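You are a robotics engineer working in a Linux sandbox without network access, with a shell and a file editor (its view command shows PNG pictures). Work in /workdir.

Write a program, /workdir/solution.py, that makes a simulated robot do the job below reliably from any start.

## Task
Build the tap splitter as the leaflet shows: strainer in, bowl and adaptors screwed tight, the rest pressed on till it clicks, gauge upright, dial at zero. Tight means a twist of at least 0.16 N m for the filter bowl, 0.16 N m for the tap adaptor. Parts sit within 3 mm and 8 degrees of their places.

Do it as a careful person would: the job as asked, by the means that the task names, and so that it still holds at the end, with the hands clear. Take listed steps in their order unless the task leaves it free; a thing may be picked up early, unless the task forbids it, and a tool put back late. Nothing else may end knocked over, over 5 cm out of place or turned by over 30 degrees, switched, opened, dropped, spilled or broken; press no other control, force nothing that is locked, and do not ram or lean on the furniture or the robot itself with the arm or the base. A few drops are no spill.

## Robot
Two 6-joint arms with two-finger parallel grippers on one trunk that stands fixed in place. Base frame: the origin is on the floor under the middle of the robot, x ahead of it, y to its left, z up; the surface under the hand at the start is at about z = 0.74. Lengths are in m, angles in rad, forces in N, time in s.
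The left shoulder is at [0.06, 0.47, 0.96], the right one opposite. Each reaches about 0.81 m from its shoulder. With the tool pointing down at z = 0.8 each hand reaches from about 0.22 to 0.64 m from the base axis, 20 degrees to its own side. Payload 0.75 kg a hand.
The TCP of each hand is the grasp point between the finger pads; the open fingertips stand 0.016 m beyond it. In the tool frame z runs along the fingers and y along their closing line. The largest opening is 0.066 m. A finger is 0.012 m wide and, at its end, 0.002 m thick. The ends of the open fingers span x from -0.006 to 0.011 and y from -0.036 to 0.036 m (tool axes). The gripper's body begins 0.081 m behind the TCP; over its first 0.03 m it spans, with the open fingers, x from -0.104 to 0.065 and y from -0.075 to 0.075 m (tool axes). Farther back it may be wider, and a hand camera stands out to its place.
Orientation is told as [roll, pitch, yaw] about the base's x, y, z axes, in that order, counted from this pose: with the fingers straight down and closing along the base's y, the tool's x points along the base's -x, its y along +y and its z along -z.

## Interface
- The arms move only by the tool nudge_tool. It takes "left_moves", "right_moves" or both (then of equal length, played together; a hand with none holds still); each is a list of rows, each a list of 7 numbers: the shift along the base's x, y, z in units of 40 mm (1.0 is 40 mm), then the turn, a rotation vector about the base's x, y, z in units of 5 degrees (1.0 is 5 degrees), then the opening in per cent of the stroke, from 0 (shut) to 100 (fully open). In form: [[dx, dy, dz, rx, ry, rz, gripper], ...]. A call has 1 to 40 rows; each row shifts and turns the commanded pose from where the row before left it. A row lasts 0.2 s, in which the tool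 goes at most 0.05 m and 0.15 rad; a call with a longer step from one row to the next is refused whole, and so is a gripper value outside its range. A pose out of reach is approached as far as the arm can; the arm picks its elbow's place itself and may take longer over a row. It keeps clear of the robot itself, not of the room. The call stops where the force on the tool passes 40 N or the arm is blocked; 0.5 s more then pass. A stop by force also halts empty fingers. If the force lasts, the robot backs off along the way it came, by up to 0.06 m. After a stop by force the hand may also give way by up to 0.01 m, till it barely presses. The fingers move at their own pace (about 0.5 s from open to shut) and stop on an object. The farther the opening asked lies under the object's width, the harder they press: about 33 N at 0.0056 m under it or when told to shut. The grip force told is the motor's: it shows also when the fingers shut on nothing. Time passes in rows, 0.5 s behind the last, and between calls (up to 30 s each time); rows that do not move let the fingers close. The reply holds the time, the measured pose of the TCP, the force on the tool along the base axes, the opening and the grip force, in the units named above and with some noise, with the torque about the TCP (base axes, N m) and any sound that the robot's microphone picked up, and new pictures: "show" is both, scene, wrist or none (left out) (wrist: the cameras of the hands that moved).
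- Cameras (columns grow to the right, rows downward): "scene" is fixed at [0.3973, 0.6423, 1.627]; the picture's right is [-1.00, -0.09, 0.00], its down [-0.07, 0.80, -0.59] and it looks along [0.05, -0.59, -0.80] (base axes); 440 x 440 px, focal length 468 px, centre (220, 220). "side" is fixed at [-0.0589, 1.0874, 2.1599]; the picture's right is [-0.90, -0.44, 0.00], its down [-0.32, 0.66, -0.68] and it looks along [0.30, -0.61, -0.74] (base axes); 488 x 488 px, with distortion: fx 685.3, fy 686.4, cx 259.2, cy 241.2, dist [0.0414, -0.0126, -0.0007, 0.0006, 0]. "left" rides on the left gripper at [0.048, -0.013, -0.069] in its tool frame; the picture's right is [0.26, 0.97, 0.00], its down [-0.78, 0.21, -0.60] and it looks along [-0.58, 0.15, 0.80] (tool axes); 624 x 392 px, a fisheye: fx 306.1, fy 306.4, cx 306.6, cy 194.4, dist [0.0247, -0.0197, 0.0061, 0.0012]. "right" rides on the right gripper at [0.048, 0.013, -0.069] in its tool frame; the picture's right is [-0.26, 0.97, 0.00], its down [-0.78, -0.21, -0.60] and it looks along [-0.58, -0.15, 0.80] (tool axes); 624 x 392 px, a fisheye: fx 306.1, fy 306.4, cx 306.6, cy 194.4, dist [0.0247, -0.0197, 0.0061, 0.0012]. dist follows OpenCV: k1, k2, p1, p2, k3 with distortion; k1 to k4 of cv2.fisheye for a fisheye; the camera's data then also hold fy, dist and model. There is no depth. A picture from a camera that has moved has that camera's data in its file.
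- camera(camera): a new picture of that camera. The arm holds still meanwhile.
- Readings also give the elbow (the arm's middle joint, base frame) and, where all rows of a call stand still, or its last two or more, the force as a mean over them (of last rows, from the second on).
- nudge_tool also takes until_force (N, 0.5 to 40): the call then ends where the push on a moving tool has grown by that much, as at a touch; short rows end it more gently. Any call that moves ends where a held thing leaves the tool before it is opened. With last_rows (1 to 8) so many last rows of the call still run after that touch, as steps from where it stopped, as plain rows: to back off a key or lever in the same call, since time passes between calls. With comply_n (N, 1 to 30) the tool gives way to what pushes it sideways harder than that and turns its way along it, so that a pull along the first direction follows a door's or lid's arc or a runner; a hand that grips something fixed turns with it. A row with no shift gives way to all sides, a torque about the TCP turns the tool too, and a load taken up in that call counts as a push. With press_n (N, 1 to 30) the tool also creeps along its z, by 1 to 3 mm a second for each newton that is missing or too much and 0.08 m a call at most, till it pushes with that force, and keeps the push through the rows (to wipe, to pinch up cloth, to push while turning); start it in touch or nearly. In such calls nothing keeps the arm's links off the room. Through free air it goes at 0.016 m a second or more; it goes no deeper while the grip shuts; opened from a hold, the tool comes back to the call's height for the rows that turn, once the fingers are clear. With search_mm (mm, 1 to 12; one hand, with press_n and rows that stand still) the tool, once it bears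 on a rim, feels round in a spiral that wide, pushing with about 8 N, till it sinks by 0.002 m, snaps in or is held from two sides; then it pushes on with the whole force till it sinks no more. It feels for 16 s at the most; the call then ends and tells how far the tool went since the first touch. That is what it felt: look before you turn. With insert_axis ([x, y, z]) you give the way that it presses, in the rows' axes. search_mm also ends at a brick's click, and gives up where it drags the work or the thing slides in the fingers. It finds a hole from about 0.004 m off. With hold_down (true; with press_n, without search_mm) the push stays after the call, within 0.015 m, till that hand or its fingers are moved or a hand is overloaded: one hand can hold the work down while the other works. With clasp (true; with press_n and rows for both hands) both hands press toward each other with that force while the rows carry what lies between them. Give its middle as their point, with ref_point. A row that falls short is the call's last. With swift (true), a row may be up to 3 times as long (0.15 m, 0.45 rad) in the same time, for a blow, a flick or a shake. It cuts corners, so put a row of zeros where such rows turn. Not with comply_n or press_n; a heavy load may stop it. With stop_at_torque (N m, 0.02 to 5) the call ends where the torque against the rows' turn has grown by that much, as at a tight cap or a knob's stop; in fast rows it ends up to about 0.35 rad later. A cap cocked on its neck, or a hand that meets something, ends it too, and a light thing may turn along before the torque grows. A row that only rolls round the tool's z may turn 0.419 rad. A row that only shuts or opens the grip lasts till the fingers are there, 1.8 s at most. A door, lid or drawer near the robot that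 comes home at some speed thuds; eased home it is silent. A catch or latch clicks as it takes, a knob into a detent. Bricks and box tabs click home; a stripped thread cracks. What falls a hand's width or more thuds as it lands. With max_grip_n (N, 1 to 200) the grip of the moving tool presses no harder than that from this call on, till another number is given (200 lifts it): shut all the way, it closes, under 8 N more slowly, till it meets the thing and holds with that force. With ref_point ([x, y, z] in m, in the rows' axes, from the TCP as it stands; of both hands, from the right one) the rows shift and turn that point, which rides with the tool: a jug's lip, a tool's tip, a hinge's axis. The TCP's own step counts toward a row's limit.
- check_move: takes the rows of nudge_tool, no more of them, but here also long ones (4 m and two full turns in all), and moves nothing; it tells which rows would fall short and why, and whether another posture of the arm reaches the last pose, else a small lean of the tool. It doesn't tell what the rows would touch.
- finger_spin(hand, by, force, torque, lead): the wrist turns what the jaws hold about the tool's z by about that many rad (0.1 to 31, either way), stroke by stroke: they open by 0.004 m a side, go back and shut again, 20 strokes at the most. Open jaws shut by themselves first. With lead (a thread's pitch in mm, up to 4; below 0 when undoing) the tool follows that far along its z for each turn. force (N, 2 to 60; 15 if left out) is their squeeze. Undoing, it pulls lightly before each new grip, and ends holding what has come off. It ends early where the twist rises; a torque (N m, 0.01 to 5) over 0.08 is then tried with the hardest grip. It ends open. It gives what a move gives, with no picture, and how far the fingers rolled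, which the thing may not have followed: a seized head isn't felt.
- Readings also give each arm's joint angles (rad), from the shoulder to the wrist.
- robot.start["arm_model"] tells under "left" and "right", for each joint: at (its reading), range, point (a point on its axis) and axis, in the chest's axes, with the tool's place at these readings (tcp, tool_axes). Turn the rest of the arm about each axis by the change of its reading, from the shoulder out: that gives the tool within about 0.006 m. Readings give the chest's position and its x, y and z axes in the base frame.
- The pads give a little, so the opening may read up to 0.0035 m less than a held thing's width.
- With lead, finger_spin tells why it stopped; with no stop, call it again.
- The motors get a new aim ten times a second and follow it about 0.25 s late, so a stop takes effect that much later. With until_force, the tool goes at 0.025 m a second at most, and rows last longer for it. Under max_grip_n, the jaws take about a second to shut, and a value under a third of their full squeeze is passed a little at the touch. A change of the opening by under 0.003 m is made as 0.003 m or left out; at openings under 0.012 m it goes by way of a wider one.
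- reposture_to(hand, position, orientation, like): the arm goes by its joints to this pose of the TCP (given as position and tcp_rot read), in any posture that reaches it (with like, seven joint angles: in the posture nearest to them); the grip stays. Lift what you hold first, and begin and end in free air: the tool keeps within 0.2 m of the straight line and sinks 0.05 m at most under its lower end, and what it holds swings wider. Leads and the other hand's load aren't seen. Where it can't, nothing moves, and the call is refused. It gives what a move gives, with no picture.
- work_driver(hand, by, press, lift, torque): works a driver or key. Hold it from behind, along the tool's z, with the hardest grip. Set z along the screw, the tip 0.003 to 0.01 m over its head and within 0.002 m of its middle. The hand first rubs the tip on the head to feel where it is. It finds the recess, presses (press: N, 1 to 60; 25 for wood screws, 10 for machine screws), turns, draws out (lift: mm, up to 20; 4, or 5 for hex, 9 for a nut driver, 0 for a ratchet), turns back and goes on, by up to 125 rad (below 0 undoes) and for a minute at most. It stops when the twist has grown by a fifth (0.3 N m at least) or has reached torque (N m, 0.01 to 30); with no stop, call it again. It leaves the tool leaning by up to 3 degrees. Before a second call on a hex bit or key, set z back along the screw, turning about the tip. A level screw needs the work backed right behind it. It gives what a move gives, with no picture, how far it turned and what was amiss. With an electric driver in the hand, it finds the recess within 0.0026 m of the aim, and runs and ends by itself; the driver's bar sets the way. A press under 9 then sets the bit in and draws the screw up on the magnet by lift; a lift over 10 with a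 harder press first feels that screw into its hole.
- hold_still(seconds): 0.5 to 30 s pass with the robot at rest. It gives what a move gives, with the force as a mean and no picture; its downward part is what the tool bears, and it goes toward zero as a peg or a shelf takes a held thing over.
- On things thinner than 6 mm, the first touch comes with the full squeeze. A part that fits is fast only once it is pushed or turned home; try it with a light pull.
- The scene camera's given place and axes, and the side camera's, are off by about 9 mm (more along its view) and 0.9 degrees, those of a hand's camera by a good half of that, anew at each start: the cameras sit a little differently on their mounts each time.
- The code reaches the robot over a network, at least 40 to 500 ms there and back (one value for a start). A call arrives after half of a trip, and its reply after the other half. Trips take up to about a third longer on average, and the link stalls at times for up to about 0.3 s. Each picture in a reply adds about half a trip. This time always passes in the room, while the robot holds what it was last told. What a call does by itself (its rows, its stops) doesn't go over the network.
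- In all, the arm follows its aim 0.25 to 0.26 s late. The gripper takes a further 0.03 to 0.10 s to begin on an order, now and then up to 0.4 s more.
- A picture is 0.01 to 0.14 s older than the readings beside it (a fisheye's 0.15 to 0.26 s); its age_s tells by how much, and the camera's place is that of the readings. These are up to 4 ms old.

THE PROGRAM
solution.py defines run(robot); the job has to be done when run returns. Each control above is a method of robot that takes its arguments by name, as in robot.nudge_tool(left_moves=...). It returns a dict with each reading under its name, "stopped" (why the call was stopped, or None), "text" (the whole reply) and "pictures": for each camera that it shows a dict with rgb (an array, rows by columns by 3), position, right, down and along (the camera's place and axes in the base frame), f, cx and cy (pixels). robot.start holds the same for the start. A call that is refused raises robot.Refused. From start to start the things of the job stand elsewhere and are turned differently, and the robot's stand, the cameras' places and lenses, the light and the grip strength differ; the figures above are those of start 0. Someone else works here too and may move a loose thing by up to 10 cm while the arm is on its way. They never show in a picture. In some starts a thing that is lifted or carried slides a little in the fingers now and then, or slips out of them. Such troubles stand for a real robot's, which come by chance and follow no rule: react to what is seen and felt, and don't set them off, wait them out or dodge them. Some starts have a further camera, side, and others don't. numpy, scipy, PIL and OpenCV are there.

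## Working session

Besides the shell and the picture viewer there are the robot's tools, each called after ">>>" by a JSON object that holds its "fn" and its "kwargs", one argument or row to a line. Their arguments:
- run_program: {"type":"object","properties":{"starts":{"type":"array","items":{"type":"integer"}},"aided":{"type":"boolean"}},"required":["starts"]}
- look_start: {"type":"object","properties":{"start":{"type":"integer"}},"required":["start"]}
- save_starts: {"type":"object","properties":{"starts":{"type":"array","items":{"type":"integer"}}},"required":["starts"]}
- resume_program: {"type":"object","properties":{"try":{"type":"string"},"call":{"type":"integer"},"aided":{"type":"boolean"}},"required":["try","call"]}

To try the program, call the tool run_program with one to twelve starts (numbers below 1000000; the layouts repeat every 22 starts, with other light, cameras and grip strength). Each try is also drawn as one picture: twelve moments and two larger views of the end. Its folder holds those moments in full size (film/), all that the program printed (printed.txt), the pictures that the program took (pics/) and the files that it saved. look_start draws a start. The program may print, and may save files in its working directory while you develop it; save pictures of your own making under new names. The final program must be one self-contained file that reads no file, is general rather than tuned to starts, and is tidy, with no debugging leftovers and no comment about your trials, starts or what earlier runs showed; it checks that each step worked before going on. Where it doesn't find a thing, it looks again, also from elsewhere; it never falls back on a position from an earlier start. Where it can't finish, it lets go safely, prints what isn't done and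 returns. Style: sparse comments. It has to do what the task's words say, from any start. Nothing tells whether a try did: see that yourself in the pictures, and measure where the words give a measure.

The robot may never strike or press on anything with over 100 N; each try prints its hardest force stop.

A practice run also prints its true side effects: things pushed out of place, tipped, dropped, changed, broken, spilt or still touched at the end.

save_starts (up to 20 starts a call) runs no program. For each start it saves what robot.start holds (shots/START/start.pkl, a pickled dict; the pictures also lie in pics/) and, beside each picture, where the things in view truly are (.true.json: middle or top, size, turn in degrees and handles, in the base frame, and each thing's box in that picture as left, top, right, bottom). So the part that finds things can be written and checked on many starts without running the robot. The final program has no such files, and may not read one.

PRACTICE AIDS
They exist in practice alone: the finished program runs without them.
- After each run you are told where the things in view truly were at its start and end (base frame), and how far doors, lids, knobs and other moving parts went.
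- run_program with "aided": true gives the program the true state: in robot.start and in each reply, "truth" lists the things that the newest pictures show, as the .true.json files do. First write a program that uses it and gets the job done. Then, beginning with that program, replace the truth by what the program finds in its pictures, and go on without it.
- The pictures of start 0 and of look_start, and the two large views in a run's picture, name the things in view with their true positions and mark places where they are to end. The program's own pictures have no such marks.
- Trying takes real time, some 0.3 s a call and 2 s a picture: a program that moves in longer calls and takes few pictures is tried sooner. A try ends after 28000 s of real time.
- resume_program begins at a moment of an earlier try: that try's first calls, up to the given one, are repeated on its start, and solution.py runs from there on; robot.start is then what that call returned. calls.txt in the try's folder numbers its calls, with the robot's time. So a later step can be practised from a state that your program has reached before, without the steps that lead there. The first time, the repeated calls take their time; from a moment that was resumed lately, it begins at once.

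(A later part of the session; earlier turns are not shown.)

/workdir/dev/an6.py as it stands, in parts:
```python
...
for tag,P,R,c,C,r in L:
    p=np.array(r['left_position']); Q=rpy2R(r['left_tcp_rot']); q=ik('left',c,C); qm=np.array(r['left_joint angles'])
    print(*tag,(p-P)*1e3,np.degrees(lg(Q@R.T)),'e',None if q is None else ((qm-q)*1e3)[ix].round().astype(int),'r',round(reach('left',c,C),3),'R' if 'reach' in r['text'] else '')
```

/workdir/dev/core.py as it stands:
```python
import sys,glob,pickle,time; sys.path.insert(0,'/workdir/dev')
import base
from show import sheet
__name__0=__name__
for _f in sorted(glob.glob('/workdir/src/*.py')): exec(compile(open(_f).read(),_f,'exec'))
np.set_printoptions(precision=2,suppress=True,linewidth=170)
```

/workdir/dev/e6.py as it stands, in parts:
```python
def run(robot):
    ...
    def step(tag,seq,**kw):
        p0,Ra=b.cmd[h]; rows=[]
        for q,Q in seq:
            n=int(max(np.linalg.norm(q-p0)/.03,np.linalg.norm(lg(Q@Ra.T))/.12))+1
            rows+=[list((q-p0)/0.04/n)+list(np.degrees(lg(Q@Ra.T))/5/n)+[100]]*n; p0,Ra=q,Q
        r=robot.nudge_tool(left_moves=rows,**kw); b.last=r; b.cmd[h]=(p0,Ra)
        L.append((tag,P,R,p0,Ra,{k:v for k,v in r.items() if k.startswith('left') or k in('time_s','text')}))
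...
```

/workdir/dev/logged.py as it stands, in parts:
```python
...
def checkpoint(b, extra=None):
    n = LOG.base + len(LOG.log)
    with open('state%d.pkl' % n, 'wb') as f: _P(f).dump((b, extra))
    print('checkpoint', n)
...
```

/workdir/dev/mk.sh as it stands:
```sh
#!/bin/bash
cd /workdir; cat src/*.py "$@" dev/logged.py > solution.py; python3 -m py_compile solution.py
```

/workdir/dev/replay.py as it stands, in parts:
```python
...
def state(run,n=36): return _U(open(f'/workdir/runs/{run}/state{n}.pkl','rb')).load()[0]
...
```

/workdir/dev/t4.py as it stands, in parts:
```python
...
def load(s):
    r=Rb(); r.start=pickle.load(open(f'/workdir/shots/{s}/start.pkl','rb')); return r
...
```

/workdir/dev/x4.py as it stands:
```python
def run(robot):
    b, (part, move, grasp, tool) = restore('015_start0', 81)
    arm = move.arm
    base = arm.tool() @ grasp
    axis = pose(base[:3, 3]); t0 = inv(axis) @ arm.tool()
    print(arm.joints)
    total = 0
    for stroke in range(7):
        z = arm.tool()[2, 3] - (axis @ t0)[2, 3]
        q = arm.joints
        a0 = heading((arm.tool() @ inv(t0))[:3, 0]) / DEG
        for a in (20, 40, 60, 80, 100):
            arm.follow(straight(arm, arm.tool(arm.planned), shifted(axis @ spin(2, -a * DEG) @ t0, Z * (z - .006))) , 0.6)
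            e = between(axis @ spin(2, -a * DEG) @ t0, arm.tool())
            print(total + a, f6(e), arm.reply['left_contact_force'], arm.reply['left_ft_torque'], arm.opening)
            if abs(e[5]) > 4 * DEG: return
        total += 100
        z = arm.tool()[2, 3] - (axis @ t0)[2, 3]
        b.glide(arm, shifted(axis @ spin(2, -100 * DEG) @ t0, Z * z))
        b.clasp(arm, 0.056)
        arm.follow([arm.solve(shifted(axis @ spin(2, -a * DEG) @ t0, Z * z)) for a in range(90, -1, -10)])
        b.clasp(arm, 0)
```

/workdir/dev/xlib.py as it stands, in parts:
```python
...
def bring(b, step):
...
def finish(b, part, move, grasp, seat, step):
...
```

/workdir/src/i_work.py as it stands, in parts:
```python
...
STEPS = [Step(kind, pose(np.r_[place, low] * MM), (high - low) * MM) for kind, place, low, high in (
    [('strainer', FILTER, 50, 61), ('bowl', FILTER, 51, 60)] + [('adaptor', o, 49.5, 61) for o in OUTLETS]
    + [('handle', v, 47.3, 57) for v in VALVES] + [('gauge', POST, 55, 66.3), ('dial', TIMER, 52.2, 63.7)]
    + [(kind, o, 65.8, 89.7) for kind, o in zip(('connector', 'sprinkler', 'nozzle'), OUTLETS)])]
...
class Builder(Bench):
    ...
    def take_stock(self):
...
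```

```bash
cd /workdir; cat src/h_plan.py; cat dev/replay.py; ls runs runs/024_start0; cat runs/024_start0/printed.txt | cut -c1-900
```

```text
# ---------------------------------------------------------------- grasps and routes

# Heights and widths (mm) at which each kind can be gripped.
GRIPS = dict(strainer=[(44, 19.6), (33, 19)], bowl=[(44, 39.4), (30, 39.4)], adaptor=[(9, 32.9)], handle=[(11, 17.6)],
             dial=[(10.5, 41)], gauge=[(23, 44.5)], connector=[(37, 27.3), (15, 29.2)], sprinkler=[(45, 46.2), (16, 30)],
             nozzle=[(41, 25.4), (15, 29.4)])
PAD = np.array([3.6, 0, 8]) * MM
SLACK, APPROACH, WALL = 0.016, 0.05, 0.85
SPOTS = ([(0.33, y) for y in (0, 0.07, -0.07, 0.16, -0.16, 0.26, -0.26)]
         + [(x, s * y) for s in (1, -1) for x, y in ((0.34, 0.37), (0.43, 0.33), (0.44, 0.45), (0.53, 0.4), (0.52, 0.53))])


@functools.lru_cache()
def grasps(kind):
    """Tool poses in a part's axes, in groups that its symmetry makes alike, and the width that each group grips.

    Each comes with an eased pose, for standing the part up from a tilt that it will right by itself."""
    shape, period = SHAPES[kind], KEYED.get(kind)
    alike = spin(2, np.arange(0, 2 * np.pi - 1e-6, period or 15 * DEG))
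    found = []
    for (height, width), turn in itertools.product(GRIPS[kind], np.arange(0, period or 0.1, 15 * DEG)):
        if kind == 'handle' and abs(turn - np.pi / 2) < 0.01:
            width = 43.6
        for pitch in np.arange(-135, 136, 7.5) * DEG:
            ease = np.sign(pitch) * np.clip(abs(pitch) - 40 * DEG, 0, (6 if shape.middle[2] > 0.022 else 18) * DEG)
            grasp, eased = (spin(2, turn) @ pose(Z * (height * MM + rise)) @ spin(1, a) @ pose(r=DOWN) @ pose(-PAD)
                            for a, rise in ((pitch, 0), (pitch - ease, 0.014 * np.sin(abs(ease)))))
            if shape.distance(apply(grasp, np.r_[finger_points(width * MM), BODY]), 0.01).min() > -1.2 * MM:
                found.append((alike @ grasp, alike @ eased, width * MM))
    return [np.array(column) for column in zip(*found)]


def forearm(arm, q):
    elbow = arm.base @ spin(2, q[:, 0]) @ spin(1, q[:, 1]) @ pose((0.06, 0, 0.3)) @ spin(1, q[:, 2])
    return elbow[:, None, :3, 3] + np.linspace(0.06, 0.3, 7)[:, None] * elbow[:, None, :3, 2]


def clearance(arm, q, opening, scene, load=None, within=0.03):
    """For rows of joint angles: how near the arm comes to the table or to anything else in the scene."""
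    q = np.reshape(q, (-1, 6))
    tools, fingers = arm.tool(q), finger_points(opening)
    own = np.concatenate([fingers, BODY * [1, -arm.side, 1]] + ([] if load is None else [apply(load[1], load[0].corners[::2])]))
    points = np.concatenate([np.einsum('nij,mj->nmi', tools[:, :3, :3], own) + tools[:, None, :3, 3], forearm(arm, q)], 1)
    padding = np.zeros(points.shape[1])
    padding[len(fingers):len(fingers) + len(BODY)], padding[len(own):] = 0.002, 0.04
    gaps = np.minimum(points[..., 2] - TABLE + 0.003, WALL - points[..., 0])
    for shape, at in scene:
        gaps = np.minimum(gaps, shape.distance(apply(inv(at), points.reshape(-1, 3)), within + 0.04).reshape(gaps.shape))
    return np.minimum((gaps - padding).min(1), within)


def route(arm, goal, scene, load=None):
    """Joint angles to pass on the way to the goal, with as little lift as keeps the arm well clear."""
    start, opening = arm.planned, max(arm.opening, arm.grip / 100 * STROKE)
    lifts = [np.array([0, -a, b, 0, a - b, 0]) for a, b in ((0.08, 0), (0.16, 0), (0.3, 0.1), (0.5, 0.3), (0.7, 0.45))]
    ways = ([[goal]] + [[start + lift, goal + lift, goal] for lift in lifts]
            + [[start + lifts[2], mirrored(PARKED, arm), goal + lifts[2], goal]])
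    ends = clearance(arm, [start, goal], opening, scene, load)
    best = (-np.inf, None)
    for way in ways:
        way = [np.clip(q, LOWEST, HIGHEST) for q in way[:-1]] + [goal]
        path = np.concatenate([np.linspace(a, b, int(abs(b - a).max() / 0.06) + 3) for a, b in zip([start] + way, way)])
        places = arm.tool(path)[:, :3, 3]
        needed = np.minimum(0.025, np.minimum(ends[0] + 0.2 * norm(places - places[0], axis=1),
                                              ends[1] + 0.2 * norm(places - places[-1], axis=1)))
        spare = (clearance(arm, path, opening, scene, load) - needed).min()
        if spare > -0.003:
            return way
        best = max(best, (spare, way), key=lambda b: b[0])
    return best[1]


def straight(arm, start, goal, step=0.012):
    move = between(start, goal)
    count = int(max(norm(move[:3]) / step, norm(move[3:]) / 0.12)) + 1
    return list(arm.solve(np.array([moved(start, move * (k + 1) / count) for k in range(count)])))


def withdrawn(tool, distance=APPROACH):
    """The tool drawn back from a grasp, between straight up and along its fingers."""
    return shifted(tool, distance * unit(Z - tool[:3, 2]))


Move = collections.namedtuple('Move', 'arm grasp tool place width final')
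SCREWED = dict(bowl=2.5 * MM, adaptor=2 * MM)


def free_spots(scene):
    points = np.c_[SPOTS, np.full(len(SPOTS), TABLE + 0.01)]
    return points[np.min([shape.distance(apply(inv(at), points), 0.1) for shape, at in scene], 0) > 0.055] * [1, 1, 0]


def strain(q):
    """Grows as the elbow straightens, where its friction reads as a large force."""
    return (0.25 / np.maximum(q[..., 2] - 0.45, 0.01)) ** 2


class Planner:
    """Finds the cheapest chain of grasps and set-downs that brings a part to its seat."""

    def __init__(self, arms, part, seat, scene, staged):
        self.arms, self.part, self.scene = arms, part, scene
        self.grasps, self.eased, self.widths = grasps(part.kind)
        self.places = np.array([seat, part.pose] + (self.stages() if staged else []))
        self.standing = (self.places[:, 2, 2] > 0.99) & (np.arange(len(self.places)) > 1)
        self.costs = np.stack([self.rough(arm) for arm in arms], 1)
        self.checked = np.isinf(self.costs)

    def stages(self):
        kind, places = self.part.kind, []
        for rest in RESTS[kind]:
            tilt = angle(rest[:3, 2], Z)
            if tilt < 0.1 or 1.2 < tilt < 2.1 and angle(self.part.pose[:3, 2], Z) > 0.5:
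                turns = np.arange(0, 2 * np.pi if tilt > 0.1 else KEYED.get(kind, 0.1), 30 * DEG)
                places += [pose(spot) @ spin(2, turn) @ rest for spot in free_spots(self.scene) for turn in turns]
        return places

    def tool(self, place, group, member):
        return self.places[place] @ np.where(self.standing[place, None, None], self.eased[group, member], self.grasps[group, member])

    def rough(self, arm):
        """Costs by place, group of grasps and member, from reach and lean alone."""
        down, eased = (-np.einsum('pj,gmj->pgm', self.places[:, 2, :3], g[..., :3, 2]) for g in (self.grasps, self.eased))
        down, ease = np.where(self.standing[:, None, None], eased, down), self.standing[:, None, None] * (eased - down)
        sideways = abs(np.einsum('pj,gmj->pgm', self.places[:, 2, :3], self.grasps[..., :3, 1]))
        chosen = np.nonzero((down > np.cos(61 * DEG)) & (sideways < 0.55))
        tools = self.tool(*chosen)
        q = arm.solve(tools)
        room = np.minimum(leeway(q), leeway(arm.solve(pose(Z * APPROACH) @ tools)) + 0.02)
        lean = np.arccos(np.minimum(down[chosen], 1)) / (45 * DEG)
        costs = np.full(down.shape, np.inf)
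        costs[chosen] = np.where(room > 0.03, 0.04 / np.maximum(room, 0.03) + 3 * sideways[chosen] + 4 * ease[chosen]
                                 + np.where(chosen[0] == 0, 3 * lean + 8 * lean ** 3 + 2 * strain(q), lean ** 2), np.inf)
        return costs

    def check(self, place, side, groups):
        """Adds the nearness to other things to the costs of the cheapest grasps of these groups at a place."""
        arm, costs = self.arms[side], np.where(self.checked[place, side], np.inf, self.costs[place, side] + groups[:, None])
        for node in np.argsort(costs, None)[:6]:
            group, member = np.unravel_index(node, costs.shape)
            if costs[group, member] < np.inf:
                tool = self.tool(place, group, member)
                tools = [tool, withdrawn(tool, 0.02), withdrawn(tool)]
                if place == 0 and self.part.kind in SCREWED:
                    tools += [self.places[0] @ spin(2, -a * DEG) @ self.grasps[group, member] for a in (25, 50, 75)]
                q = arm.solve(np.array(tools))
                gap = clearance(arm, q, min(self.widths[group] + SLACK, STROKE), self.scene).min() if leeway(q).min() > 0.01 else 0
                self.costs[place, side, group, member] += (0.004 / gap) ** 2 if gap > 0.002 else np.inf
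                self.checked[place, side, group, member] = True

    def solve(self, steps):
        """The cost and the moves of the best chain of at most so many grasps."""
        for _ in range(2000):
            costs = self.costs.min(3)
            holding, lying = [costs[0]], []
            for _ in range(steps - 1):
                lying.append((costs + holding[-1]).min((1, 2)) + 5)
                lying[-1][:2] = np.inf
                holding.append((costs + lying[-1][:, None, None]).min(0))
            totals = np.array(holding) + costs[1]
            if totals.min() == np.inf:
                break
            left, side, group = np.unravel_index(totals.argmin(), totals.shape)
            moves, place, sure = [], 1, True
            for left in range(left, -1, -1):
                goal = (costs[:, side, group] + lying[left - 1]).argmin() if left else 0
                first, last = self.costs[[place, goal], side, group].argmin(1)
                for here, there, member in ((place, goal, first), (goal, place, last)):
                    if not self.checked[here, side, group, member]:
                        self.check(here, side, costs[there, side] - 10 * (np.arange(len(self.widths)) == group) * MM)
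                        sure = False
                moves.append(Move(self.arms[side], self.grasps[group, first], self.tool(goal, group, last), self.places[goal],
                                  self.widths[group], goal == 0))
                if left:
                    place, (side, group) = goal, np.unravel_index((costs[goal] + holding[left - 1]).argmin(), costs.shape[1:])
            if sure:
                return totals.min(), moves
        return np.inf, []


def plan(arms, part, seat, scene):
    """The cost and the moves that bring the part to its seat."""
    direct = Planner(arms, part, seat, scene, False).solve(1)
    return direct if direct[0] < 8 else Planner(arms, part, seat, scene, True).solve(4)
from core import *
from t4 import draw
import json,os
class Replay:
    """plays a logged try back, whatever is asked"""
    class Refused(Exception): pass
    def __init__(self,name):
        self.dir=sorted(glob.glob(f'/workdir/runs/{name}'))[0]
        self.start,self.log=pickle.load(open(self.dir+'/log.pkl','rb')); self.i=0
        files=[f for f in sorted(glob.glob(self.dir+'/pics/*.png'),key=lambda f:int(os.path.basename(f).split('_')[0])) if not os.path.basename(f).startswith('000')]
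        k=0
        for n,kw,r in self.log:
            for cam,p in sorted((r.get('pictures') or {}).items()):
                p['file']=files[k]; assert cam in files[k],(cam,files[k]); k+=1
    def reply(self,i):
        n,kw,r=self.log[i]; r=dict(r)
        if r.get('pictures'): r['pictures']={c:dict(p,rgb=cv2.imread(p['file'])[:,:,::-1].copy()) for c,p in r['pictures'].items()}
        return r
    def __getattr__(self,name):
        def call(**kw):
            assert self.log[self.i][0]==name,(self.i,name,self.log[self.i][0])
            self.i+=1; return self.reply(self.i-1)
        return call
    def rest(self,bench):
        """all later pictures"""
        out=[]
        for i in range(self.i,len(self.log)):
            n,kw,_=self.log[i]; r=self.reply(i)
            if n=='camera':
                arm=[a for a in bench.arms if a.hand==kw['camera']]
                if arm: out.append(Picture(r['pictures'][arm[0].hand],arm[0])); out[-1].call=i+1
            elif 'left_position' in r:
                for a in bench.arms: a.take(r)
        return out
def truth(s):
    seen={}
    for f in glob.glob(f'/workdir/shots/{s}/pics/*.true.json'):
        for t in json.load(open(f))['things']: seen[(t['name'],tuple(t['centre']))]=t
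    return list(seen.values())
NAME={'mesh strainer':'strainer','filter bowl':'bowl','tap adaptor':'adaptor','valve handle':'handle','timer dial':'dial','pressure gauge':'gauge','hose connector':'connector','sprinkler head':'sprinkler','spray nozzle':'nozzle'}
import core
class _U(pickle.Unpickler):
    def persistent_load(self,k):
        return None if k=='robot' else getattr(core,k[2:]) if k[0]=='c' or k[2:].isupper() else SHAPES[k[2:]]
def state(run,n=36): return _U(open(f'/workdir/runs/{run}/state{n}.pkl','rb')).load()[0]
def f6(v): return (v*[1e3,1e3,1e3,57.3,57.3,57.3]).round(1)
runs:
002_start1
004_start0
005_start0
006_start0
007_start0
008_start0
009_start0
010_start0
010_start13
010_start15
010_start17
010_start2
010_start9
011_start0
012_start0
013_start0
014_start0
015_start0
016_start0
017_start0
018_start0
019_start0
020_start0
021_start10
021_start11
021_start13
021_start14
021_start19
021_start2
021_start21
021_start3
021_start4
021_start5
021_start7
021_start9
022_start0
023_start0
024_start0

runs/024_start0:
calls.txt
film
film.png
log.pkl
pics
printed.txt
solution.py
   settle [  0.3  53.    6.7  -8.5   1.9 147.4]
   settle [-13.6   0.6  36.3  17.6 -36.4 -64.8]
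   settle [-93.3 -31.9  32.7  -6.2  -2.1 -43.3]
   settle [-53.5  29.4  -0.4   8.    4.  -15.1]
7 0.05 0.03 -4.8  | 15 0.06 0.03 -4.2  | 22 0.04 0.03 -4.2  | 30 0.07 0.01 -4.2  | 38 -0.02 0.05 -4.4  | 45 -0.13 0.1 -5.4  | 52 -0.3 0.16 -6.7  | 60 -0.14 0.1 -7.5  | 67 0.03 0.15 -8.8  | 75 0.19 -0.0 -8.2  | 82 0.18 0.06 -10.0  | 90 0.2 0.01 -11.1  | 97 0.16 0.05 -12.5  | 105 0.22 -0.02 -13.7  | 112 0.28 -0.09 -15.3  | 
   push 0 [ 23.5  26.9  77.7 -49.8   7.1 -18.2] [-17.2, 6.7, 5.6] [0.26, -0.11, 0.25] 0.0
   settle [ 1.3  2.2  4.4  0.4  0.1 -1.4]
   settle [ 2.5  1.6  0.6  0.2 -0.1 -0.5]
   settle [-1.3  0.1  0.1 -0.1 -0.   0. ]
7 1.08 -0.93 3.9 [] | 15 1.05 -0.94 3.6  | 22 1.11 -0.95 3.6  | 30 1.1 -1.0 4.3 [] | 38 0.93 -0.85 3.7  | 45 1.04 -0.91 3.5  | 52 1.07 -1.02 4.2 [] | 60 0.93 -0.89 3.5  | 67 0.91 -0.84 3.7  | 75 1.15 -1.06 4.3 [] | 82 0.91 -0.87 3.5  | 90 1.04 -0.9 3.3  | 97 1.17 -1.04 4.2 [] | 
   push 0 [ 0.1 -0.  -0.   0.2  0.2 -0.5] [-17.4, 17.3, 2.0] [-0.3, -1.0, 0.27] 0.0297
   settle [ 3.4  3.9  5.2  0.6  0.  -1.4]
   settle [ 0.  -0.8 -0.2  0.1  0.2 -0.3]
22 0.12 -0.0 -0.1  | 53 0.03 0.05 0.2  | 82 0.03 0.0 0.2  | 112 0.04 0.11 -0.0  | 142 0.1 0.01 0.3  | 
   push 0 [ 0.2 -0.1 -0.1  0.   0.1 -0.2] [-23.0, 11.9, 1.0] [-0.15, -0.9, 0.14] 0.042
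   settle [-1.5  0.3 -2.8  0.3  0.4 -0.2]
22 0.11 -0.08 0.4  | 53 0.06 0.07 -0.1  | 82 0.01 0.05 0.1  | 112 0.36 -0.21 1.1 [([0.555, 0.168, 0.82], -114.0, 0)] | 142 0.52 -0.44 2.1  | 
   push 0 [ 0.2 -0.1 -0.1  0.1  0.2 -0.3] [-25.8, 13.8, -0.7] [-0.23, -0.89, 0.05] 0.0418
   settle [ 2.7 -1.2  2.4 -0.2 -0.2  0.1]
   settle [-1.2 -1.1 -0.7 -0.1 -0.1 -0.1]
8 1.02 -0.93 3.6 [([0.555, 0.168, 0.82], -119.0, 0)] | 15 0.78 -0.72 3.2  | 22 0.57 -0.51 2.1  | 30 0.75 -0.64 2.6 [([0.555, 0.168, 0.82], -119.0, 0)] | 38 1.02 -0.95 3.8  | 45 0.75 -0.7 3.0  | 53 0.47 -0.41 2.1 [([0.555, 0.168, 0.82], -119.0, 0)] | 60 0.72 -0.64 2.7  | 68 1.02 -1.0 4.3  | 75 0.73 -0.71 3.2 [([0.555, 0.168, 0.82], -119.0, 0)] | 82 0.59 -0.52 2.6  | 90 0.75 -0.64 3.0  | 98 1.11 -1.03 4.4 [([0.555, 0.168, 0.82], -119.0, 0)] | 
   push 0 [ 0.1  0.2 -0.1 -0.1 -0.  -0. ] [15.0, -8.5, 10.6] [0.51, -0.06, -0.02] 0.0411
cpu 2
```

```bash
cd /workdir/dev; cat > t21.py <<'E'
from replay import *
np.set_printoptions(precision=2,suppress=True,linewidth=200)
start,log=pickle.load(open('/workdir/runs/024_start0/log.pkl','rb'))
print(start['left_joint angles'], start['left_position'], start['left_tcp_rot'])
b=state('023_start0',211); a=b.arms[0]; print(a.planned, a.joints, a.lead,a.trim)
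for i,(n,kw,r) in enumerate(log[:8]):
    m=np.array(kw.get('left_moves',[[0]*7]))
    print(i,n,len(m),m[:,:6].sum(0),r['stopped'],r['left_joint angles'],r['left_position'],r['left_tcp_rot'],r['left_contact_force'])
    print('    ',r['text'][:200].replace('\n',' / '))
E
python3 t21.py; tail -30 ../runs/023_start0/printed.txt | cut -c1-250
```

```text
[0.799, 1.115, 0.0, 0.251, 0.038, 1.885, -3.047] [0.4503, 0.0583, 0.9008] [0.028, -0.115, 2.426]
[-0.93  0.85  0.92  0.18  1.19 -0.83] [-0.93  0.85  0.88  0.18  1.21 -0.84] [-0.   -0.05 -0.01 -0.    0.    0.  ] [0. 0. 0. 0. 0. 0.]
0 nudge_tool 4 [-0.01  0.06 -0.86  0.61  0.22  3.81] None [0.798, 1.126, 0.0, 0.361, 0.049, 1.81, -2.724] [0.4472, 0.059, 0.8638] [-0.018, -0.163, 2.754] [14.7, -14.3, 0.1]
     time_s: 533.8 / left_position: [0.4472, 0.059, 0.8638] / left_tcp_rot: [-0.018, -0.163, 2.754] / left_contact_force: [14.7, -14.3, 0.1] / left_ft_torque: [0.25, 0.2, 0.0] / left_opening: 0.0596 / left_grip_force:
1 nudge_tool 10 [ 0.2   0.13 -1.36  0.08  0.06  0.04] None [0.782, 1.107, 0.0, 0.56, 0.051, 1.625, -2.738] [0.4521, 0.0655, 0.8152] [-0.012, -0.159, 2.765] [15.1, -16.4, -0.9]
     time_s: 536.4 / left_position: [0.4521, 0.0655, 0.8152] / left_tcp_rot: [-0.012, -0.159, 2.765] / left_contact_force: [15.1, -16.4, -0.9] / left_ft_torque: [0.16, 0.26, -0.02] / left_opening: 0.0596 / left_grip_f
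2 nudge_tool 22 [ -0.43  -1.21   0.24 -11.17   0.55  26.67] None [1.026, 0.658, 0.0, 1.578, -1.262, 0.487, 0.984] [0.4411, 0.0132, 0.8444] [0.63, -0.621, -1.29] [1.1, -3.7, 4.2]
     time_s: 541.4 / left_position: [0.4411, 0.0132, 0.8444] / left_tcp_rot: [0.63, -0.621, -1.29] / left_contact_force: [1.1, -3.7, 4.2] / left_ft_torque: [0.15, -0.04, 0.29] / left_opening: 0.0596 / left_grip_force:
3 nudge_tool 9 [-1.95 -0.85 -0.01 -1.78  8.3   3.89] None [1.038, 0.695, 0.0, 1.3, -0.07, 0.829, 0.503] [0.3594, -0.0195, 0.8392] [-0.1, -0.307, -0.559] [-2.9, 5.0, 2.7]
     time_s: 543.8 / left_position: [0.3594, -0.0195, 0.8392] / left_tcp_rot: [-0.1, -0.307, -0.559] / left_contact_force: [-2.9, 5.0, 2.7] / left_ft_torque: [0.13, 0.12, -0.01] / left_opening: 0.0596 / left_grip_forc
4 nudge_tool 7 [ 1.    1.51 -0.77  2.93  0.44  5.72] None [0.988, 0.846, 0.0, 1.108, -0.262, 1.19, 0.977] [0.3991, 0.0422, 0.8075] [0.15, -0.192, -0.122] [-11.7, 16.6, 0.5]
     time_s: 545.7 / left_position: [0.3991, 0.0422, 0.8075] / left_tcp_rot: [0.15, -0.192, -0.122] / left_contact_force: [-11.7, 16.6, 0.5] / left_ft_torque: [-0.34, -0.09, -0.07] / left_opening: 0.0596 / left_grip_f
5 nudge_tool 3 [ 0.46  0.19 -0.09 -0.53 -0.42  1.96] None [0.956, 0.864, 0.0, 1.098, -0.278, 1.171, 1.134] [0.4174, 0.0504, 0.8018] [0.114, -0.23, 0.057] [-8.8, 11.9, 2.3]
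     time_s: 547.1 / left_position: [0.4174, 0.0504, 0.8018] / left_tcp_rot: [0.114, -0.23, 0.057] / left_contact_force: [-8.8, 11.9, 2.3] / left_ft_torque: [0.27, 0.2, 0.09] / left_opening: 0.0 / left_grip_force: 23.
6 nudge_tool 2 [ 0.24 -0.33  0.68 -0.93 -0.47 -1.49] None [0.946, 0.841, 0.0, 1.119, -0.262, 1.075, 1.012] [0.4272, 0.0391, 0.8083] [0.051, -0.255, -0.051] [11.9, -19.0, -5.1]
     time_s: 548.3 / left_position: [0.4272, 0.0391, 0.8083] / left_tcp_rot: [0.051, -0.255, -0.051] / left_contact_force: [11.9, -19.0, -5.1] / left_ft_torque: [0.29, 0.07, 0.05] / left_opening: 0.0 / left_grip_force
7 nudge_tool 2 [ 0.14 -0.15  0.04 -0.51 -0.25 -1.43] None [0.934, 0.82, 0.0, 1.162, -0.237, 0.976, 0.887] [0.4322, 0.0324, 0.8087] [0.007, -0.277, -0.162] [11.8, -17.5, -4.8]
     time_s: 549.2 / left_position: [0.4322, 0.0324, 0.8087] / left_tcp_rot: [0.007, -0.277, -0.162] / left_contact_force: [11.8, -17.5, -4.8] / left_ft_torque: [0.34, 0.1, 0.06] / left_opening: 0.0 / left_grip_force:
   twist 75 [-0.9 -1.8 -4.6] [-18.5, 18.1, 2.1] [-0.26, -0.53, 0.11] 0.0315
  strokes 15 112
   settle [ 2.7  1.1  5.9  1.  -0.1  0.1]
   settle [ 0.9 -0.1  2.3  0.4 -0.3  0.4]
   twist 112 [-2.6 -1.2 -0.6] [-15.3, 14.1, 2.8] [-0.26, -0.31, 0.09] 0.0319
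   settle [-0.   1.2  0.5  0.4 -0.   0. ]
   twist 112 [-1.5 -0.6 -0.9] [-16.9, 16.1, 3.0] [-0.14, -0.29, 0.07] 0.0317
   settle [ 0.8  1.  -1.1  0.   0.   0.2]
   twist 112 [-1.5 -0.4 -0.9] [-15.1, 13.4, 1.6] [-0.16, -0.37, 0.1] 0.0315
   settle [-1.6 -1.3  0.8 -0.   0.   0.1]
   settle [-0.3 -0.8  0.1  0.2  0.2  0.1]
   twist 112 [-1.2  0.  -0.6] [-8.7, 6.5, 2.7] [-0.04, 0.12, 0.16] 0.0319
   settle [ 0.8  1.2  1.2 -0.3  0.1 -0.1]
   twist 112 [-1.9 -1.3 -0.7] [-16.3, 15.4, 4.0] [-0.05, -0.34, 0.15] 0.0319
   settle [-1.   0.3 -0.8  0.1 -0.1  0. ]
   twist 112 [-0.   0.4 -0.8] [-15.0, 14.6, 1.4] [-0.27, -0.04, 0.15] 0.0319
   settle [ 0.4  0.3  0.2  0.2 -0.1 -0.1]
   twist 112 [-1.7 -1.  -0.5] [-17.2, 15.9, 3.3] [-0.19, -0.53, 0.1] 0.0315
   settle [-0.6  0.8 -0.4  0.   0.2  0.1]
   twist 112 [ 0.1  0.4 -0.7] [-17.1, 16.3, 2.7] [-0.22, -0.18, 0.14] 0.0317
   settle [-0.5 -0.3  1.8 -0.1  0.   0.1]
   twist 112 [-0.7  0.2 -0.7] [-17.1, 17.3, 4.5] [-0.22, -0.32, 0.29] 0.0319
   settle [-0.8 -0.2  0.9 -0.1  0.  -0.1]
   [206] stopped in row 6 (left hand): the torque grew by the amount asked; the commanded pose is now the measured one []
   twist 22 [-0.3  0.2 -0.1] [2.7, -2.4, -0.9] [-0.04, -0.05, -0.14] 0.0317
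  total 1110.0 [([0.45, 0.01, 0.81], -62.0, 0)]
   push 0 [-0.1  0.   0.1  0.   0.1  0.2] [-13.1, 18.2, -5.7] [-0.32, -0.34, -0.01] 0.0317
[([0.45, 0.01, 0.81], -62.0, 0)]
checkpoint 211
cpu 13
```

```bash
cd /workdir/dev; cat > t21.py <<'E'
from replay import *
np.set_printoptions(precision=2,suppress=True,linewidth=200)
start,log=pickle.load(open('/workdir/runs/023_start0/log.pkl','rb'))
print(len(log))
for i,(n,kw,r) in list(enumerate(log))[-8:]:
    print(i+37,n,r.get('time_s'),r['stopped'],r.get('left_joint angles'),r.get('left_position'),r.get('left_tcp_rot'))
start,log=pickle.load(open('/workdir/runs/024_start0/log.pkl','rb'))
print(start['time_s'],start['left_joint angles'], start['left_position'], start['left_tcp_rot'])
E
python3 t21.py; grep -n "stopped\|\[1" ../runs/023_start0/printed.txt | grep stopped| cut -c1-200; sed -n '205,214p' ../runs/023_start0/calls.txt | cut -c1-200;  sed -n '205,214p' ../runs/024_start0/calls.txt | cut -c1-200
```

```text
175
204 nudge_tool 531.8 None [0.941, 1.002, 0.0, 0.784, -0.248, 1.25, 1.18] [0.4517, 0.0127, 0.814] [0.003, -0.262, 0.173]
205 nudge_tool 533.3 None [0.941, 1.009, 0.0, 0.782, -0.248, 1.248, 1.182] [0.4514, 0.0127, 0.8109] [0.005, -0.26, 0.175]
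206 nudge_tool 536.6 stopped in row 6 (left hand): the torque grew by the amount asked; the commanded pose is now the measured one [0.92, 0.934, 0.0, 0.932, -0.192, 1.094, 0.836] [0.4511, 0.0128, 0.8106] [-0.005, -0.255, -0.154]
207 camera None None None None None
208 nudge_tool 537.9 None [0.92, 0.935, 0.0, 0.925, -0.192, 1.103, 0.841] [0.451, 0.0128, 0.8107] [-0.005, -0.253, -0.15]
209 nudge_tool 539.1 None [0.92, 0.935, 0.0, 0.925, -0.19, 1.101, 0.843] [0.4509, 0.0123, 0.8107] [-0.009, -0.251, -0.147]
210 nudge_tool 540.9 None [0.929, 0.848, 0.0, 0.878, -0.182, 1.208, 0.836] [0.4482, 0.0081, 0.8749] [-0.031, -0.27, -0.133]
211 camera None None None None None
531.9 [0.799, 1.115, 0.0, 0.251, 0.038, 1.885, -3.047] [0.4503, 0.0583, 0.9008] [0.028, -0.115, 2.426]
50:   [108] stopped in row 3 (left hand): the torque grew by the amount asked; the commanded pose is now the measured one []
116:   [206] stopped in row 6 (left hand): the torque grew by the amount asked; the commanded pose is now the measured one []
205 533.3 s nudge_tool
206 536.6 s nudge_tool
207 536.7 s camera
208 537.9 s nudge_tool
209 539.1 s nudge_tool
210 540.9 s nudge_tool
211 541.0 s camera
205 519.8 s nudge_tool
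206 526.5 s nudge_tool
207 526.6 s camera
208 527.8 s nudge_tool
209 530.0 s nudge_tool
210 531.8 s nudge_tool
211 531.9 s camera
212 533.8 s nudge_tool
213 536.4 s nudge_tool
214 541.4 s nudge_tool
```

```bash
cd /workdir; cat > dev/x9.py <<'E'
def run(robot):
    b = Builder(robot)
    b.take_stock()
    checkpoint(b)
    for step in [STEPS[i] for i in (5, 7, 8, 9)]:
        try:
            finish(b, *bring(b, step))
        except Exception:
            traceback.print_exc()
            arm = b.active
            if arm and arm.grip == 0: return
E
dev/mk.sh dev/xlib.py dev/x9.py
```

```text
(no output)
```

>>> {"fn": "run_program", "kwargs": {
  "starts": [0,5,10,19],
  "aided": true
}}

```text
start 0: the program ran to its end; ended at 288 s after 154 calls; force stops 0; side effects: none; picture: runs/025_start0/film.png
truly, at the start (base frame, m): mesh strainer middle [0.278, 0.171, 0.765], turned -138.0 degrees; filter bowl middle [0.509, 0.266, 0.762], turned 129.0 degrees; tap adaptor middle [0.399, -0.141, 0.754], turned 8.0 degrees; tap adaptor middle [0.619, -0.219, 0.754], turned -152.0 degrees; tap adaptor middle [0.412, -0.459, 0.754], turned -61.0 degrees; valve handle middle [0.65, 0.376, 0.75], turned -132.0 degrees; valve handle middle [0.407, 0.236, 0.75], turned -118.0 degrees; valve handle middle [0.469, 0.337, 0.75], turned -176.0 degrees; timer dial middle [0.586, 0.262, 0.749], turned -3.0 degrees; pressure gauge middle [0.583, 0.342, 0.755], turned -9.0 degrees; hose connector middle [0.544, -0.466, 0.754], turned 16.0 degrees; sprinkler head middle [0.6, -0.343, 0.764], turned -8.0 degrees; spray nozzle middle [0.388, -0.311, 0.754], turned 97.0 degrees
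truly, at the end (base frame, m): mesh strainer middle [0.278, 0.171, 0.765], turned -138.0 degrees; filter bowl middle [0.509, 0.266, 0.762], turned 129.0 degrees; tap adaptor middle [0.399, -0.141, 0.754], turned 8.0 degrees; tap adaptor middle [0.619, -0.219, 0.754], turned -152.0 degrees; tap adaptor middle [0.412, -0.459, 0.754], turned -61.0 degrees; valve handle middle [0.65, 0.376, 0.75], turned -132.0 degrees; valve handle middle [0.505, 0.01, 0.8], turned -86.0 degrees; valve handle middle [0.282, -0.055, 0.75], turned -35.0 degrees; timer dial middle [0.55, 0.088, 0.804], turned -88.0 degrees; pressure gauge middle [0.606, 0.018, 0.765], turned -98.0 degrees; hose connector middle [0.544, -0.466, 0.754], turned 16.0 degrees; sprinkler head middle [0.6, -0.343, 0.764], turned -8.0 degrees; spray nozzle middle [0.388, -0.311, 0.754], turned 97.0 degrees; leaflet middle [0.803, 0.095, 0.873], turned -100.0 degrees
push 15 [ 1.7 -0.4 11.3 -0.1 -0.2  0.1] [-10.7, -8.0, 15.7] [0.18, -0.49, 0.05] 0.042
   push 20 [ 1.6 -0.6 11.3 -0.1 -0.3  0.1] [12.1, 8.5, 27.3] [-0.08, 0.17, 0.0] 0.042
   push 20 [ 1.6 -0.6 11.3 -0.1 -0.3  0.1] [11.9, 9.1, 26.9] [-0.04, 0.16, 0.0] 0.042
   push 25 [ 2.3 -0.7 11.1 -0.1 -0.4  0.1] [-6.5, -6.2, 25.3] [0.2, -0.51, 0.07] 0.042
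   push 25 [ 2.3 -0.7 11.1 -0.1 -0.4  0.1] [-6.6, -5.2, 26.2] [0.18, -0.53, 0.06] 0.042
   push 30 [ 2.4 -1.  10.9 -0.  -0.5  0.2] [11.6, 8.9, 33.1] [-0.15, -0.04, -0.03] 0.042
   push 30 [ 2.4 -1.  10.9 -0.  -0.5  0.2] [10.6, 7.5, 32.9] [-0.19, -0.01, 0.0] 0.042
   push 0 [-0.   1.3 -0.6  0.1  0.   0. ] [3.3, 3.1, 2.9] [-0.14, 0.28, -0.05] 0.042
[]
checkpoint 123
dial left 1 15 15 11
  relocate dial [ 0.6 -2.6  0.  -0.   0.  -0.5] 0.4
   settle [-2.  -0.9 -4.  -0.1  0.6  0.1]
   settle [ 1.1  0.2 -1.5 -0.  -0.1 -0.2]
  grip [ 1.   1.8 -0.5  0.3 -0.1 -0. ] 0.0405 0.041 33.0
  in hand dial [-2.3  0.5  1.1  0.9  3.9  1. ] 0.56 0.52
  in hand dial [ 0.2  0.1 -0.4 -0.3  0.1  0. ] 0.55 0.43
  board [ 0.  -0.6 -0.3 -0.1  0.1  0.1] 0.67
checkpoint 134
   settle [-1.3 -0.2 -4.2  0.3  0.4 -0.2]
   settle [ 0.3  0.7 -4.7  0.4  0.  -0.3]
   settle [-0.1 -1.7  0.7 -0.2 -0.1  0.1]
   settle [ 0.  -0.5  1.3  0.1  0.2  0.2]
   touch [-0.2  0.4 11.2  0.1  0.2  0.1] [3.6, -5.0, 7.4] [0.32, 0.3, 0.0] 0.0405
   push 5 [-0.1  0.5 11.1 -0.2  0.1  0.2] [-2.8, 3.1, 12.0] [-0.01, -0.2, 0.01] 0.0405
   push 10 [-1.1  1.1  4.6  0.1  0.2  0.1] [-4.0, 1.3, 9.1] [-0.26, -0.33, -0.13] 0.0405
   push 10 [-1.1  1.   4.5  0.1  0.2 -0.1] [-0.6, 0.6, 15.6] [0.16, 0.34, -0.1] 0.0405
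   push 15 [-1.   1.   4.1  0.1  0.2 -0.2] [5.8, -3.8, 20.0] [0.23, 0.43, -0.04] 0.0405
   push 15 [-0.7  1.   3.5 -0.   0.1 -0.2] [5.4, -3.0, 19.9] [0.21, 0.39, -0.06] 0.0405
   [145] None ['heard: snap']
   push 20 [-0.7  0.9  2.4  0.1  0.2 -0.2] [-10.6, 8.2, 20.6] [-0.42, -0.21, -0.18] 0.0405
   push 20 [-0.7  0.8  2.4  0.1  0.2 -0.1] [-5.6, 5.3, 21.6] [-0.06, 0.07, -0.12] 0.0405
   push 25 [-0.4  0.9  2.1 -0.1  0.1 -0.1] [10.5, -6.8, 31.6] [0.29, 0.24, -0.09] 0.0405
   push 25 [-0.3  0.9  1.1 -0.2  0.1 -0.1] [-4.5, 3.6, 28.5] [-0.34, -0.47, -0.03] 0.0405
   push 30 [-0.3  0.9  1.1 -0.1  0.  -0.1] [11.6, -9.4, 34.4] [0.01, 0.24, -0.01] 0.0405
   push 30 [-0.3  0.9  1.1 -0.  -0.1 -0.1] [12.0, -8.5, 33.5] [0.07, 0.26, -0.05] 0.0405
   push 0 [-0.2 -0.3 -0.1 -0.2 -0.  -0.1] [9.5, -10.0, 6.2] [0.38, -0.14, 0.16] 0.0405
[([0.55, 0.088, 0.804], -88.0, 0)]
checkpoint 154
cpu 26

start 5: the program ran to its end; ended at 106 s after 44 calls; force stops 0; side effects: ts handle2 is still touched; picture: runs/025_start5/film.png
truly, at the start (base frame, m): mesh strainer middle [0.537, 0.207, 0.765], turned -50.0 degrees; filter bowl middle [0.521, 0.347, 0.762], turned -68.0 degrees; tap adaptor middle [0.481, -0.275, 0.754], turned 171.0 degrees; tap adaptor middle [0.563, -0.358, 0.754], turned 14.0 degrees; tap adaptor middle [0.322, -0.358, 0.754], turned 35.0 degrees; valve handle middle [0.74, 0.332, 0.75], turned 85.0 degrees; valve handle middle [0.329, 0.254, 0.75], turned 101.0 degrees; valve handle middle [0.394, 0.14, 0.75], turned -149.0 degrees; timer dial middle [0.596, 0.235, 0.749], turned 24.0 degrees; pressure gauge middle [0.519, 0.433, 0.755], turned 30.0 degrees; hose connector middle [0.493, -0.385, 0.754], turned 67.0 degrees; sprinkler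 head middle [0.651, -0.38, 0.764], turned 98.0 degrees; spray nozzle middle [0.374, -0.26, 0.754], turned -128.0 degrees; leaflet middle [0.742, -0.092, 0.873], turned -103.0 degrees
truly, at the end (base frame, m): mesh strainer middle [0.537, 0.207, 0.765], turned -50.0 degrees; filter bowl middle [0.521, 0.347, 0.762], turned -68.0 degrees; tap adaptor middle [0.481, -0.275, 0.754], turned 171.0 degrees; tap adaptor middle [0.563, -0.358, 0.754], turned 14.0 degrees; tap adaptor middle [0.322, -0.358, 0.754], turned 35.0 degrees; valve handle middle [0.74, 0.332, 0.75], turned 85.0 degrees; valve handle middle [0.329, 0.254, 0.75], turned 101.0 degrees; valve handle middle [0.392, 0.138, 0.801], turned -115.0 degrees; timer dial middle [0.596, 0.235, 0.749], turned 24.0 degrees; pressure gauge middle [0.519, 0.433, 0.755], turned 30.0 degrees; hose connector middle [0.493, -0.385, 0.754], turned 67.0 degrees; sprinkler head middle [0.651, -0.38, 0.764], turned 98.0 degrees; spray nozzle middle [0.374, -0.26, 0.754], turned -128.0 degrees; leaflet middle [0.742, -0.092, 0.873], turned -103.0 degrees
checkpoint 36
handle left 1 30 30 11
  relocate handle [ 0.1 -1.4 -0.2 -0.1 -0.  -0.2] 0.49
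   settle [-1.  -0.3 -3.2  0.1  0.2 -0.2]
   settle [ 0.5  1.4 -1.2  0.2  0.2  0.1]
  grip [-0.3  1.   0.1  0.2 -0.2  0.4] 0.0163 0.0176 33.6
  in hand handle [-4.2 -0.9  4.   0.3 -0.8 -3.2] 0.22 0.13
Traceback (most recent call last):
  File "solution.py", line 1245, in run
    finish(b, *bring(b, step))
               ~~~~~^^^^^^^^^
  File "solution.py", line 1215, in bring
    seat, grasp = b.hover(part, move, grasp, step)
                  ~~~~~~~^^^^^^^^^^^^^^^^^^^^^^^^^
  File "solution.py", line 1132, in hover
    self.go(arm, shifted(move.tool, Z * (step.depth + 0.025)), part, grasp)
    ~~~~~~~^^^^^^^^^^^^^^^^^^^^^^^^^^^^^^^^^^^^^^^^^^^^^^^^^^^^^^^^^^^^^^^^
  File "solution.py", line 1067, in go
    way = self.way(arm, tool, part, grasp)
  File "solution.py", line 1064, in way
    return route(arm, arm.solve(tool), self.scene(part), part and (part.shape, grasp))
  File "solution.py", line 900, in route
    ends = clearance(arm, [start, goal], opening, scene, load)
  File "solution.py", line 884, in clearance
    own = np.concatenate([fingers, BODY * [1, -arm.side, 1]] + ([] if load is None else [apply(load[1], load[0].corners[::2])]))
                                                                                         ~~~~~^^^^^^^^^^^^^^^^^^^^^^^^^^^^^^^
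  File "solution.py", line 70, in apply
    return np.asarray(points) @ t[:3, :3].T + t[:3, 3]
                                ~^^^^^^^^
TypeError: 'NoneType' object is not subscriptable
cpu 22

start 10: the program ran to its end; ended at 316 s after 159 calls; force stops 4, the hardest at 43 N; side effects: none; picture: runs/025_start10/film.png
truly, at the start (base frame, m): mesh strainer middle [0.371, 0.326, 0.765], turned 91.0 degrees; filter bowl middle [0.336, 0.397, 0.762], turned -111.0 degrees; tap adaptor middle [0.337, -0.17, 0.754], turned 171.0 degrees; tap adaptor middle [0.562, -0.313, 0.754], turned -56.0 degrees; tap adaptor middle [0.71, -0.359, 0.754], turned -149.0 degrees; valve handle middle [0.354, 0.277, 0.75], turned 144.0 degrees; valve handle middle [0.756, 0.313, 0.75], turned 78.0 degrees; valve handle middle [0.441, 0.534, 0.75], turned -90.0 degrees; timer dial middle [0.69, 0.4, 0.749], turned 148.0 degrees; pressure gauge middle [0.704, 0.517, 0.755], turned 35.0 degrees; hose connector middle [0.634, -0.257, 0.754], turned -132.0 degrees; sprinkler head middle [0.43, -0.336, 0.764], turned -167.0 degrees; spray nozzle middle [0.433, -0.444, 0.754], turned -88.0 degrees
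truly, at the end (base frame, m): mesh strainer middle [0.371, 0.326, 0.765], turned 91.0 degrees; filter bowl middle [0.336, 0.397, 0.762], turned -111.0 degrees; tap adaptor middle [0.337, -0.17, 0.754], turned 171.0 degrees; tap adaptor middle [0.562, -0.313, 0.754], turned -56.0 degrees; tap adaptor middle [0.71, -0.359, 0.754], turned -149.0 degrees; valve handle middle [0.501, 0.144, 0.765], turned 91.0 degrees; valve handle middle [0.756, 0.313, 0.75], turned 78.0 degrees; valve handle middle [0.441, 0.534, 0.75], turned -90.0 degrees; timer dial middle [0.55, 0.138, 0.805], turned -90.0 degrees; pressure gauge middle [0.559, -0.045, 0.811], turned -89.0 degrees; hose connector middle [0.634, -0.257, 0.754], turned -132.0 degrees; sprinkler head middle [0.43, -0.336, 0.764], turned -167.0 degrees; spray nozzle middle [0.433, -0.444, 0.754], turned -88.0 degrees; leaflet middle [0.748, 0.041, 0.873], turned -82.0 degrees
1
  relocate dial [ 2.3 -1.  -0.7 -0.  -0.  -0.9] 0.55
   settle [ 2.2 -3.4 10.8  0.4 -1.2  0.5]
   settle [ 0.8  0.7  5.4 -0.1 -0.7 -0.1]
   settle [-1.1 -0.2  0.2  0.  -0.1 -0.3]
  grip [ 0.5 -1.  -0.8 -0.1 -0.3 -0.1] 0.0409 0.041 32.2
  in hand dial [-0.1  0.7  3.3  3.1  2.4  1.6] 0.7 0.59
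   settle [ 3.3 -3.5 16.6 -1.9 -0.2  0. ]
   settle [ 1.3 -0.8  4.8 -0.6 -0.1  0.1]
  set down [-0.3  0.7 -0.4 -0.3  0.2 -0.1] 4.1
  relocate dial [-0.8  0.2 -0.3 -0.   0.   1. ] 0.52
dial left 1 8 7 10
  relocate dial [-0.2  0.6 -0.7  0.   0.   0. ] 0.55
   settle [ 2.8 -3.1 15.3 -0.4  1.6  0. ]
   settle [ 0.8 -0.1  6.  -0.1  0.6 -0. ]
   settle [ 1.  -1.3  1.8 -0.3  0.   0.1]
   settle [-0.1 -0.6  1.4  0.   0.2  0.1]
  grip [-2.4 -0.   0.1 -0.2  0.4 -0. ] 0.0409 0.041 32.1
  in hand dial [-1.5 -1.1  3.5  0.7  3.5 -0.1] 0.64 0.57
  in hand dial [ 0.4 -0.  -0.9 -1.   0.5 -0.1] 0.61 0.47
  board [ 0.6 -0.6  0.4 -0.1 -0.3  0.1] 0.73
checkpoint 139
   settle [ 2.1 -0.5 11.6  1.4 -1.  -0.1]
   settle [ 1.6 -1.5 -0.1  0.6 -0.4  0.4]
   settle [ 0.4 -0.6  3.7  0.  -0.4  0.2]
   settle [-0.1 -0.1  2.4  0.1  0.1 -0. ]
   touch [-0.1  0.4  9.2  0.1  0.1  0.1] [3.2, -3.0, 4.0] [0.13, 0.31, 0.06] 0.0406
   push 5 [ 0.8 -0.2  7.9 -0.2 -0.3  0.2] [18.8, -14.5, 12.5] [0.05, 0.35, 0.07] 0.0406
   push 10 [ 0.8 -0.2  7.8 -0.2 -0.3  0.3] [-2.2, 3.4, 15.2] [-0.29, -0.24, 0.01] 0.0406
   push 10 [ 0.8 -0.2  7.8 -0.2 -0.3  0.3] [-5.4, 3.1, 14.9] [-0.28, -0.23, 0.04] 0.0406
   push 15 [ 0.8 -0.3  7.8 -0.2 -0.3  0.3] [15.8, -10.8, 20.1] [0.02, 0.24, 0.1] 0.0406
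   push 15 [ 0.8 -0.3  7.8 -0.2 -0.3  0.3] [15.6, -11.0, 20.7] [0.03, 0.27, 0.13] 0.0406
   push 20 [ 0.7 -0.2  7.5 -0.4 -0.5  0.3] [-2.0, 2.0, 24.2] [-0.42, -0.29, 0.07] 0.0406
   push 20 [ 0.7 -0.2  7.5 -0.4 -0.5  0.3] [-1.8, 1.8, 23.1] [-0.35, -0.3, 0.04] 0.0406
   [152] stopped in row 3 (left hand): the force on the tool passed its limit at 40 N (the readings are from after the stop); the commanded pose is now the measured one []
   push 25 [ 0.   0.   7.5 -0.4 -0.5  0.7] [-14.1, 12.9, -1.0] [-0.2, -0.27, -0.01] 0.0406
   push 25 [ 0.7 -0.2  6.5 -0.3 -0.4  0.6] [-13.4, 11.2, 20.5] [-0.34, -0.28, 0.08] 0.0406
   push 30 [ 0.8 -0.3  6.2 -0.4 -0.4  0.6] [-4.8, 3.7, 26.0] [-0.34, -0.27, 0.12] 0.0406
   push 30 [ 0.8 -0.3  6.2 -0.4 -0.4  0.5] [-5.2, 4.1, 26.2] [-0.32, -0.28, 0.12] 0.0406
   push 0 [-0.3  0.1  0.3  0.1 -0.1  0. ] [-17.6, 13.5, 0.5] [-0.18, -0.12, -0.01] 0.0403
[([0.55, 0.138, 0.805], -90.0, 0)]
checkpoint 159
cpu 30

start 19: the program ran to its end; ended at 120 s after 45 calls; force stops 0; side effects: ts handle2 is still touched; picture: runs/025_start19/film.png
truly, at the start (base frame, m): mesh strainer middle [0.48, 0.174, 0.765], turned -84.0 degrees; filter bowl middle [0.355, 0.171, 0.762], turned 10.0 degrees; tap adaptor middle [0.416, -0.364, 0.754], turned 33.0 degrees; tap adaptor middle [0.545, -0.408, 0.754], turned -127.0 degrees; tap adaptor middle [0.386, -0.465, 0.754], turned -43.0 degrees; valve handle middle [0.736, 0.468, 0.75], turned 61.0 degrees; valve handle middle [0.689, 0.333, 0.75], turned -177.0 degrees; valve handle middle [0.647, 0.114, 0.75], turned -74.0 degrees; timer dial middle [0.61, 0.184, 0.749], turned -17.0 degrees; pressure gauge middle [0.518, 0.276, 0.755], turned -171.0 degrees; hose connector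 middle [0.76, -0.438, 0.754], turned 27.0 degrees; sprinkler head middle [0.62, -0.503, 0.764], turned -96.0 degrees; spray nozzle middle [0.616, -0.298, 0.754], turned 68.0 degrees
truly, at the end (base frame, m): mesh strainer middle [0.48, 0.174, 0.765], turned -84.0 degrees; filter bowl middle [0.355, 0.171, 0.762], turned 10.0 degrees; tap adaptor middle [0.416, -0.364, 0.754], turned 33.0 degrees; tap adaptor middle [0.545, -0.408, 0.754], turned -127.0 degrees; tap adaptor middle [0.386, -0.465, 0.754], turned -43.0 degrees; valve handle middle [0.736, 0.468, 0.75], turned 61.0 degrees; valve handle middle [0.689, 0.333, 0.75], turned -177.0 degrees; valve handle middle [0.646, 0.115, 0.808], turned -49.0 degrees; timer dial middle [0.61, 0.184, 0.749], turned -17.0 degrees; pressure gauge middle [0.518, 0.276, 0.755], turned -171.0 degrees; hose connector middle [0.76, -0.438, 0.754], turned 27.0 degrees; sprinkler head middle [0.62, -0.503, 0.764], turned -96.0 degrees; spray nozzle middle [0.616, -0.298, 0.754], turned 68.0 degrees; leaflet middle [0.808, -0.114, 0.873], turned -84.0 degrees
checkpoint 36
handle left 2 30 30 11
  relocate handle [ 0.8 -0.4 -0.2  0.  -0.   1.2] 0.49
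   settle [-1.6  1.2 -5.4  0.2  0.6 -0.3]
   settle [-1.1  1.  -0.4  0.4  0.   0.1]
   settle [ 0.9  0.4 -0.8  0.3  0.1 -0.1]
  grip [ 1.9 -1.9  0.6 -0.2 -0.6  0.3] 0.0163 0.0176 32.8
  in hand handle [-3.9  0.4  6.9 -0.4  1.4 -2.9] 0.21 0.14
Traceback (most recent call last):
  File "solution.py", line 1245, in run
    finish(b, *bring(b, step))
               ~~~~~^^^^^^^^^
  File "solution.py", line 1214, in bring
    b.set_down(part, move, grasp)
    ~~~~~~~~~~^^^^^^^^^^^^^^^^^^^
  File "solution.py", line 1117, in set_down
    tool = shifted(move.tool, Z * (TABLE - apply(move.tool @ grasp, part.shape.corners)[:, 2].min()))
                                                 ~~~~~~~~~~^~~~~~~
ValueError: matmul: Input operand 1 does not have enough dimensions (has 0, gufunc core with signature (n?,k),(k,m?)->(n?,m?) requires 1)
cpu 22
```

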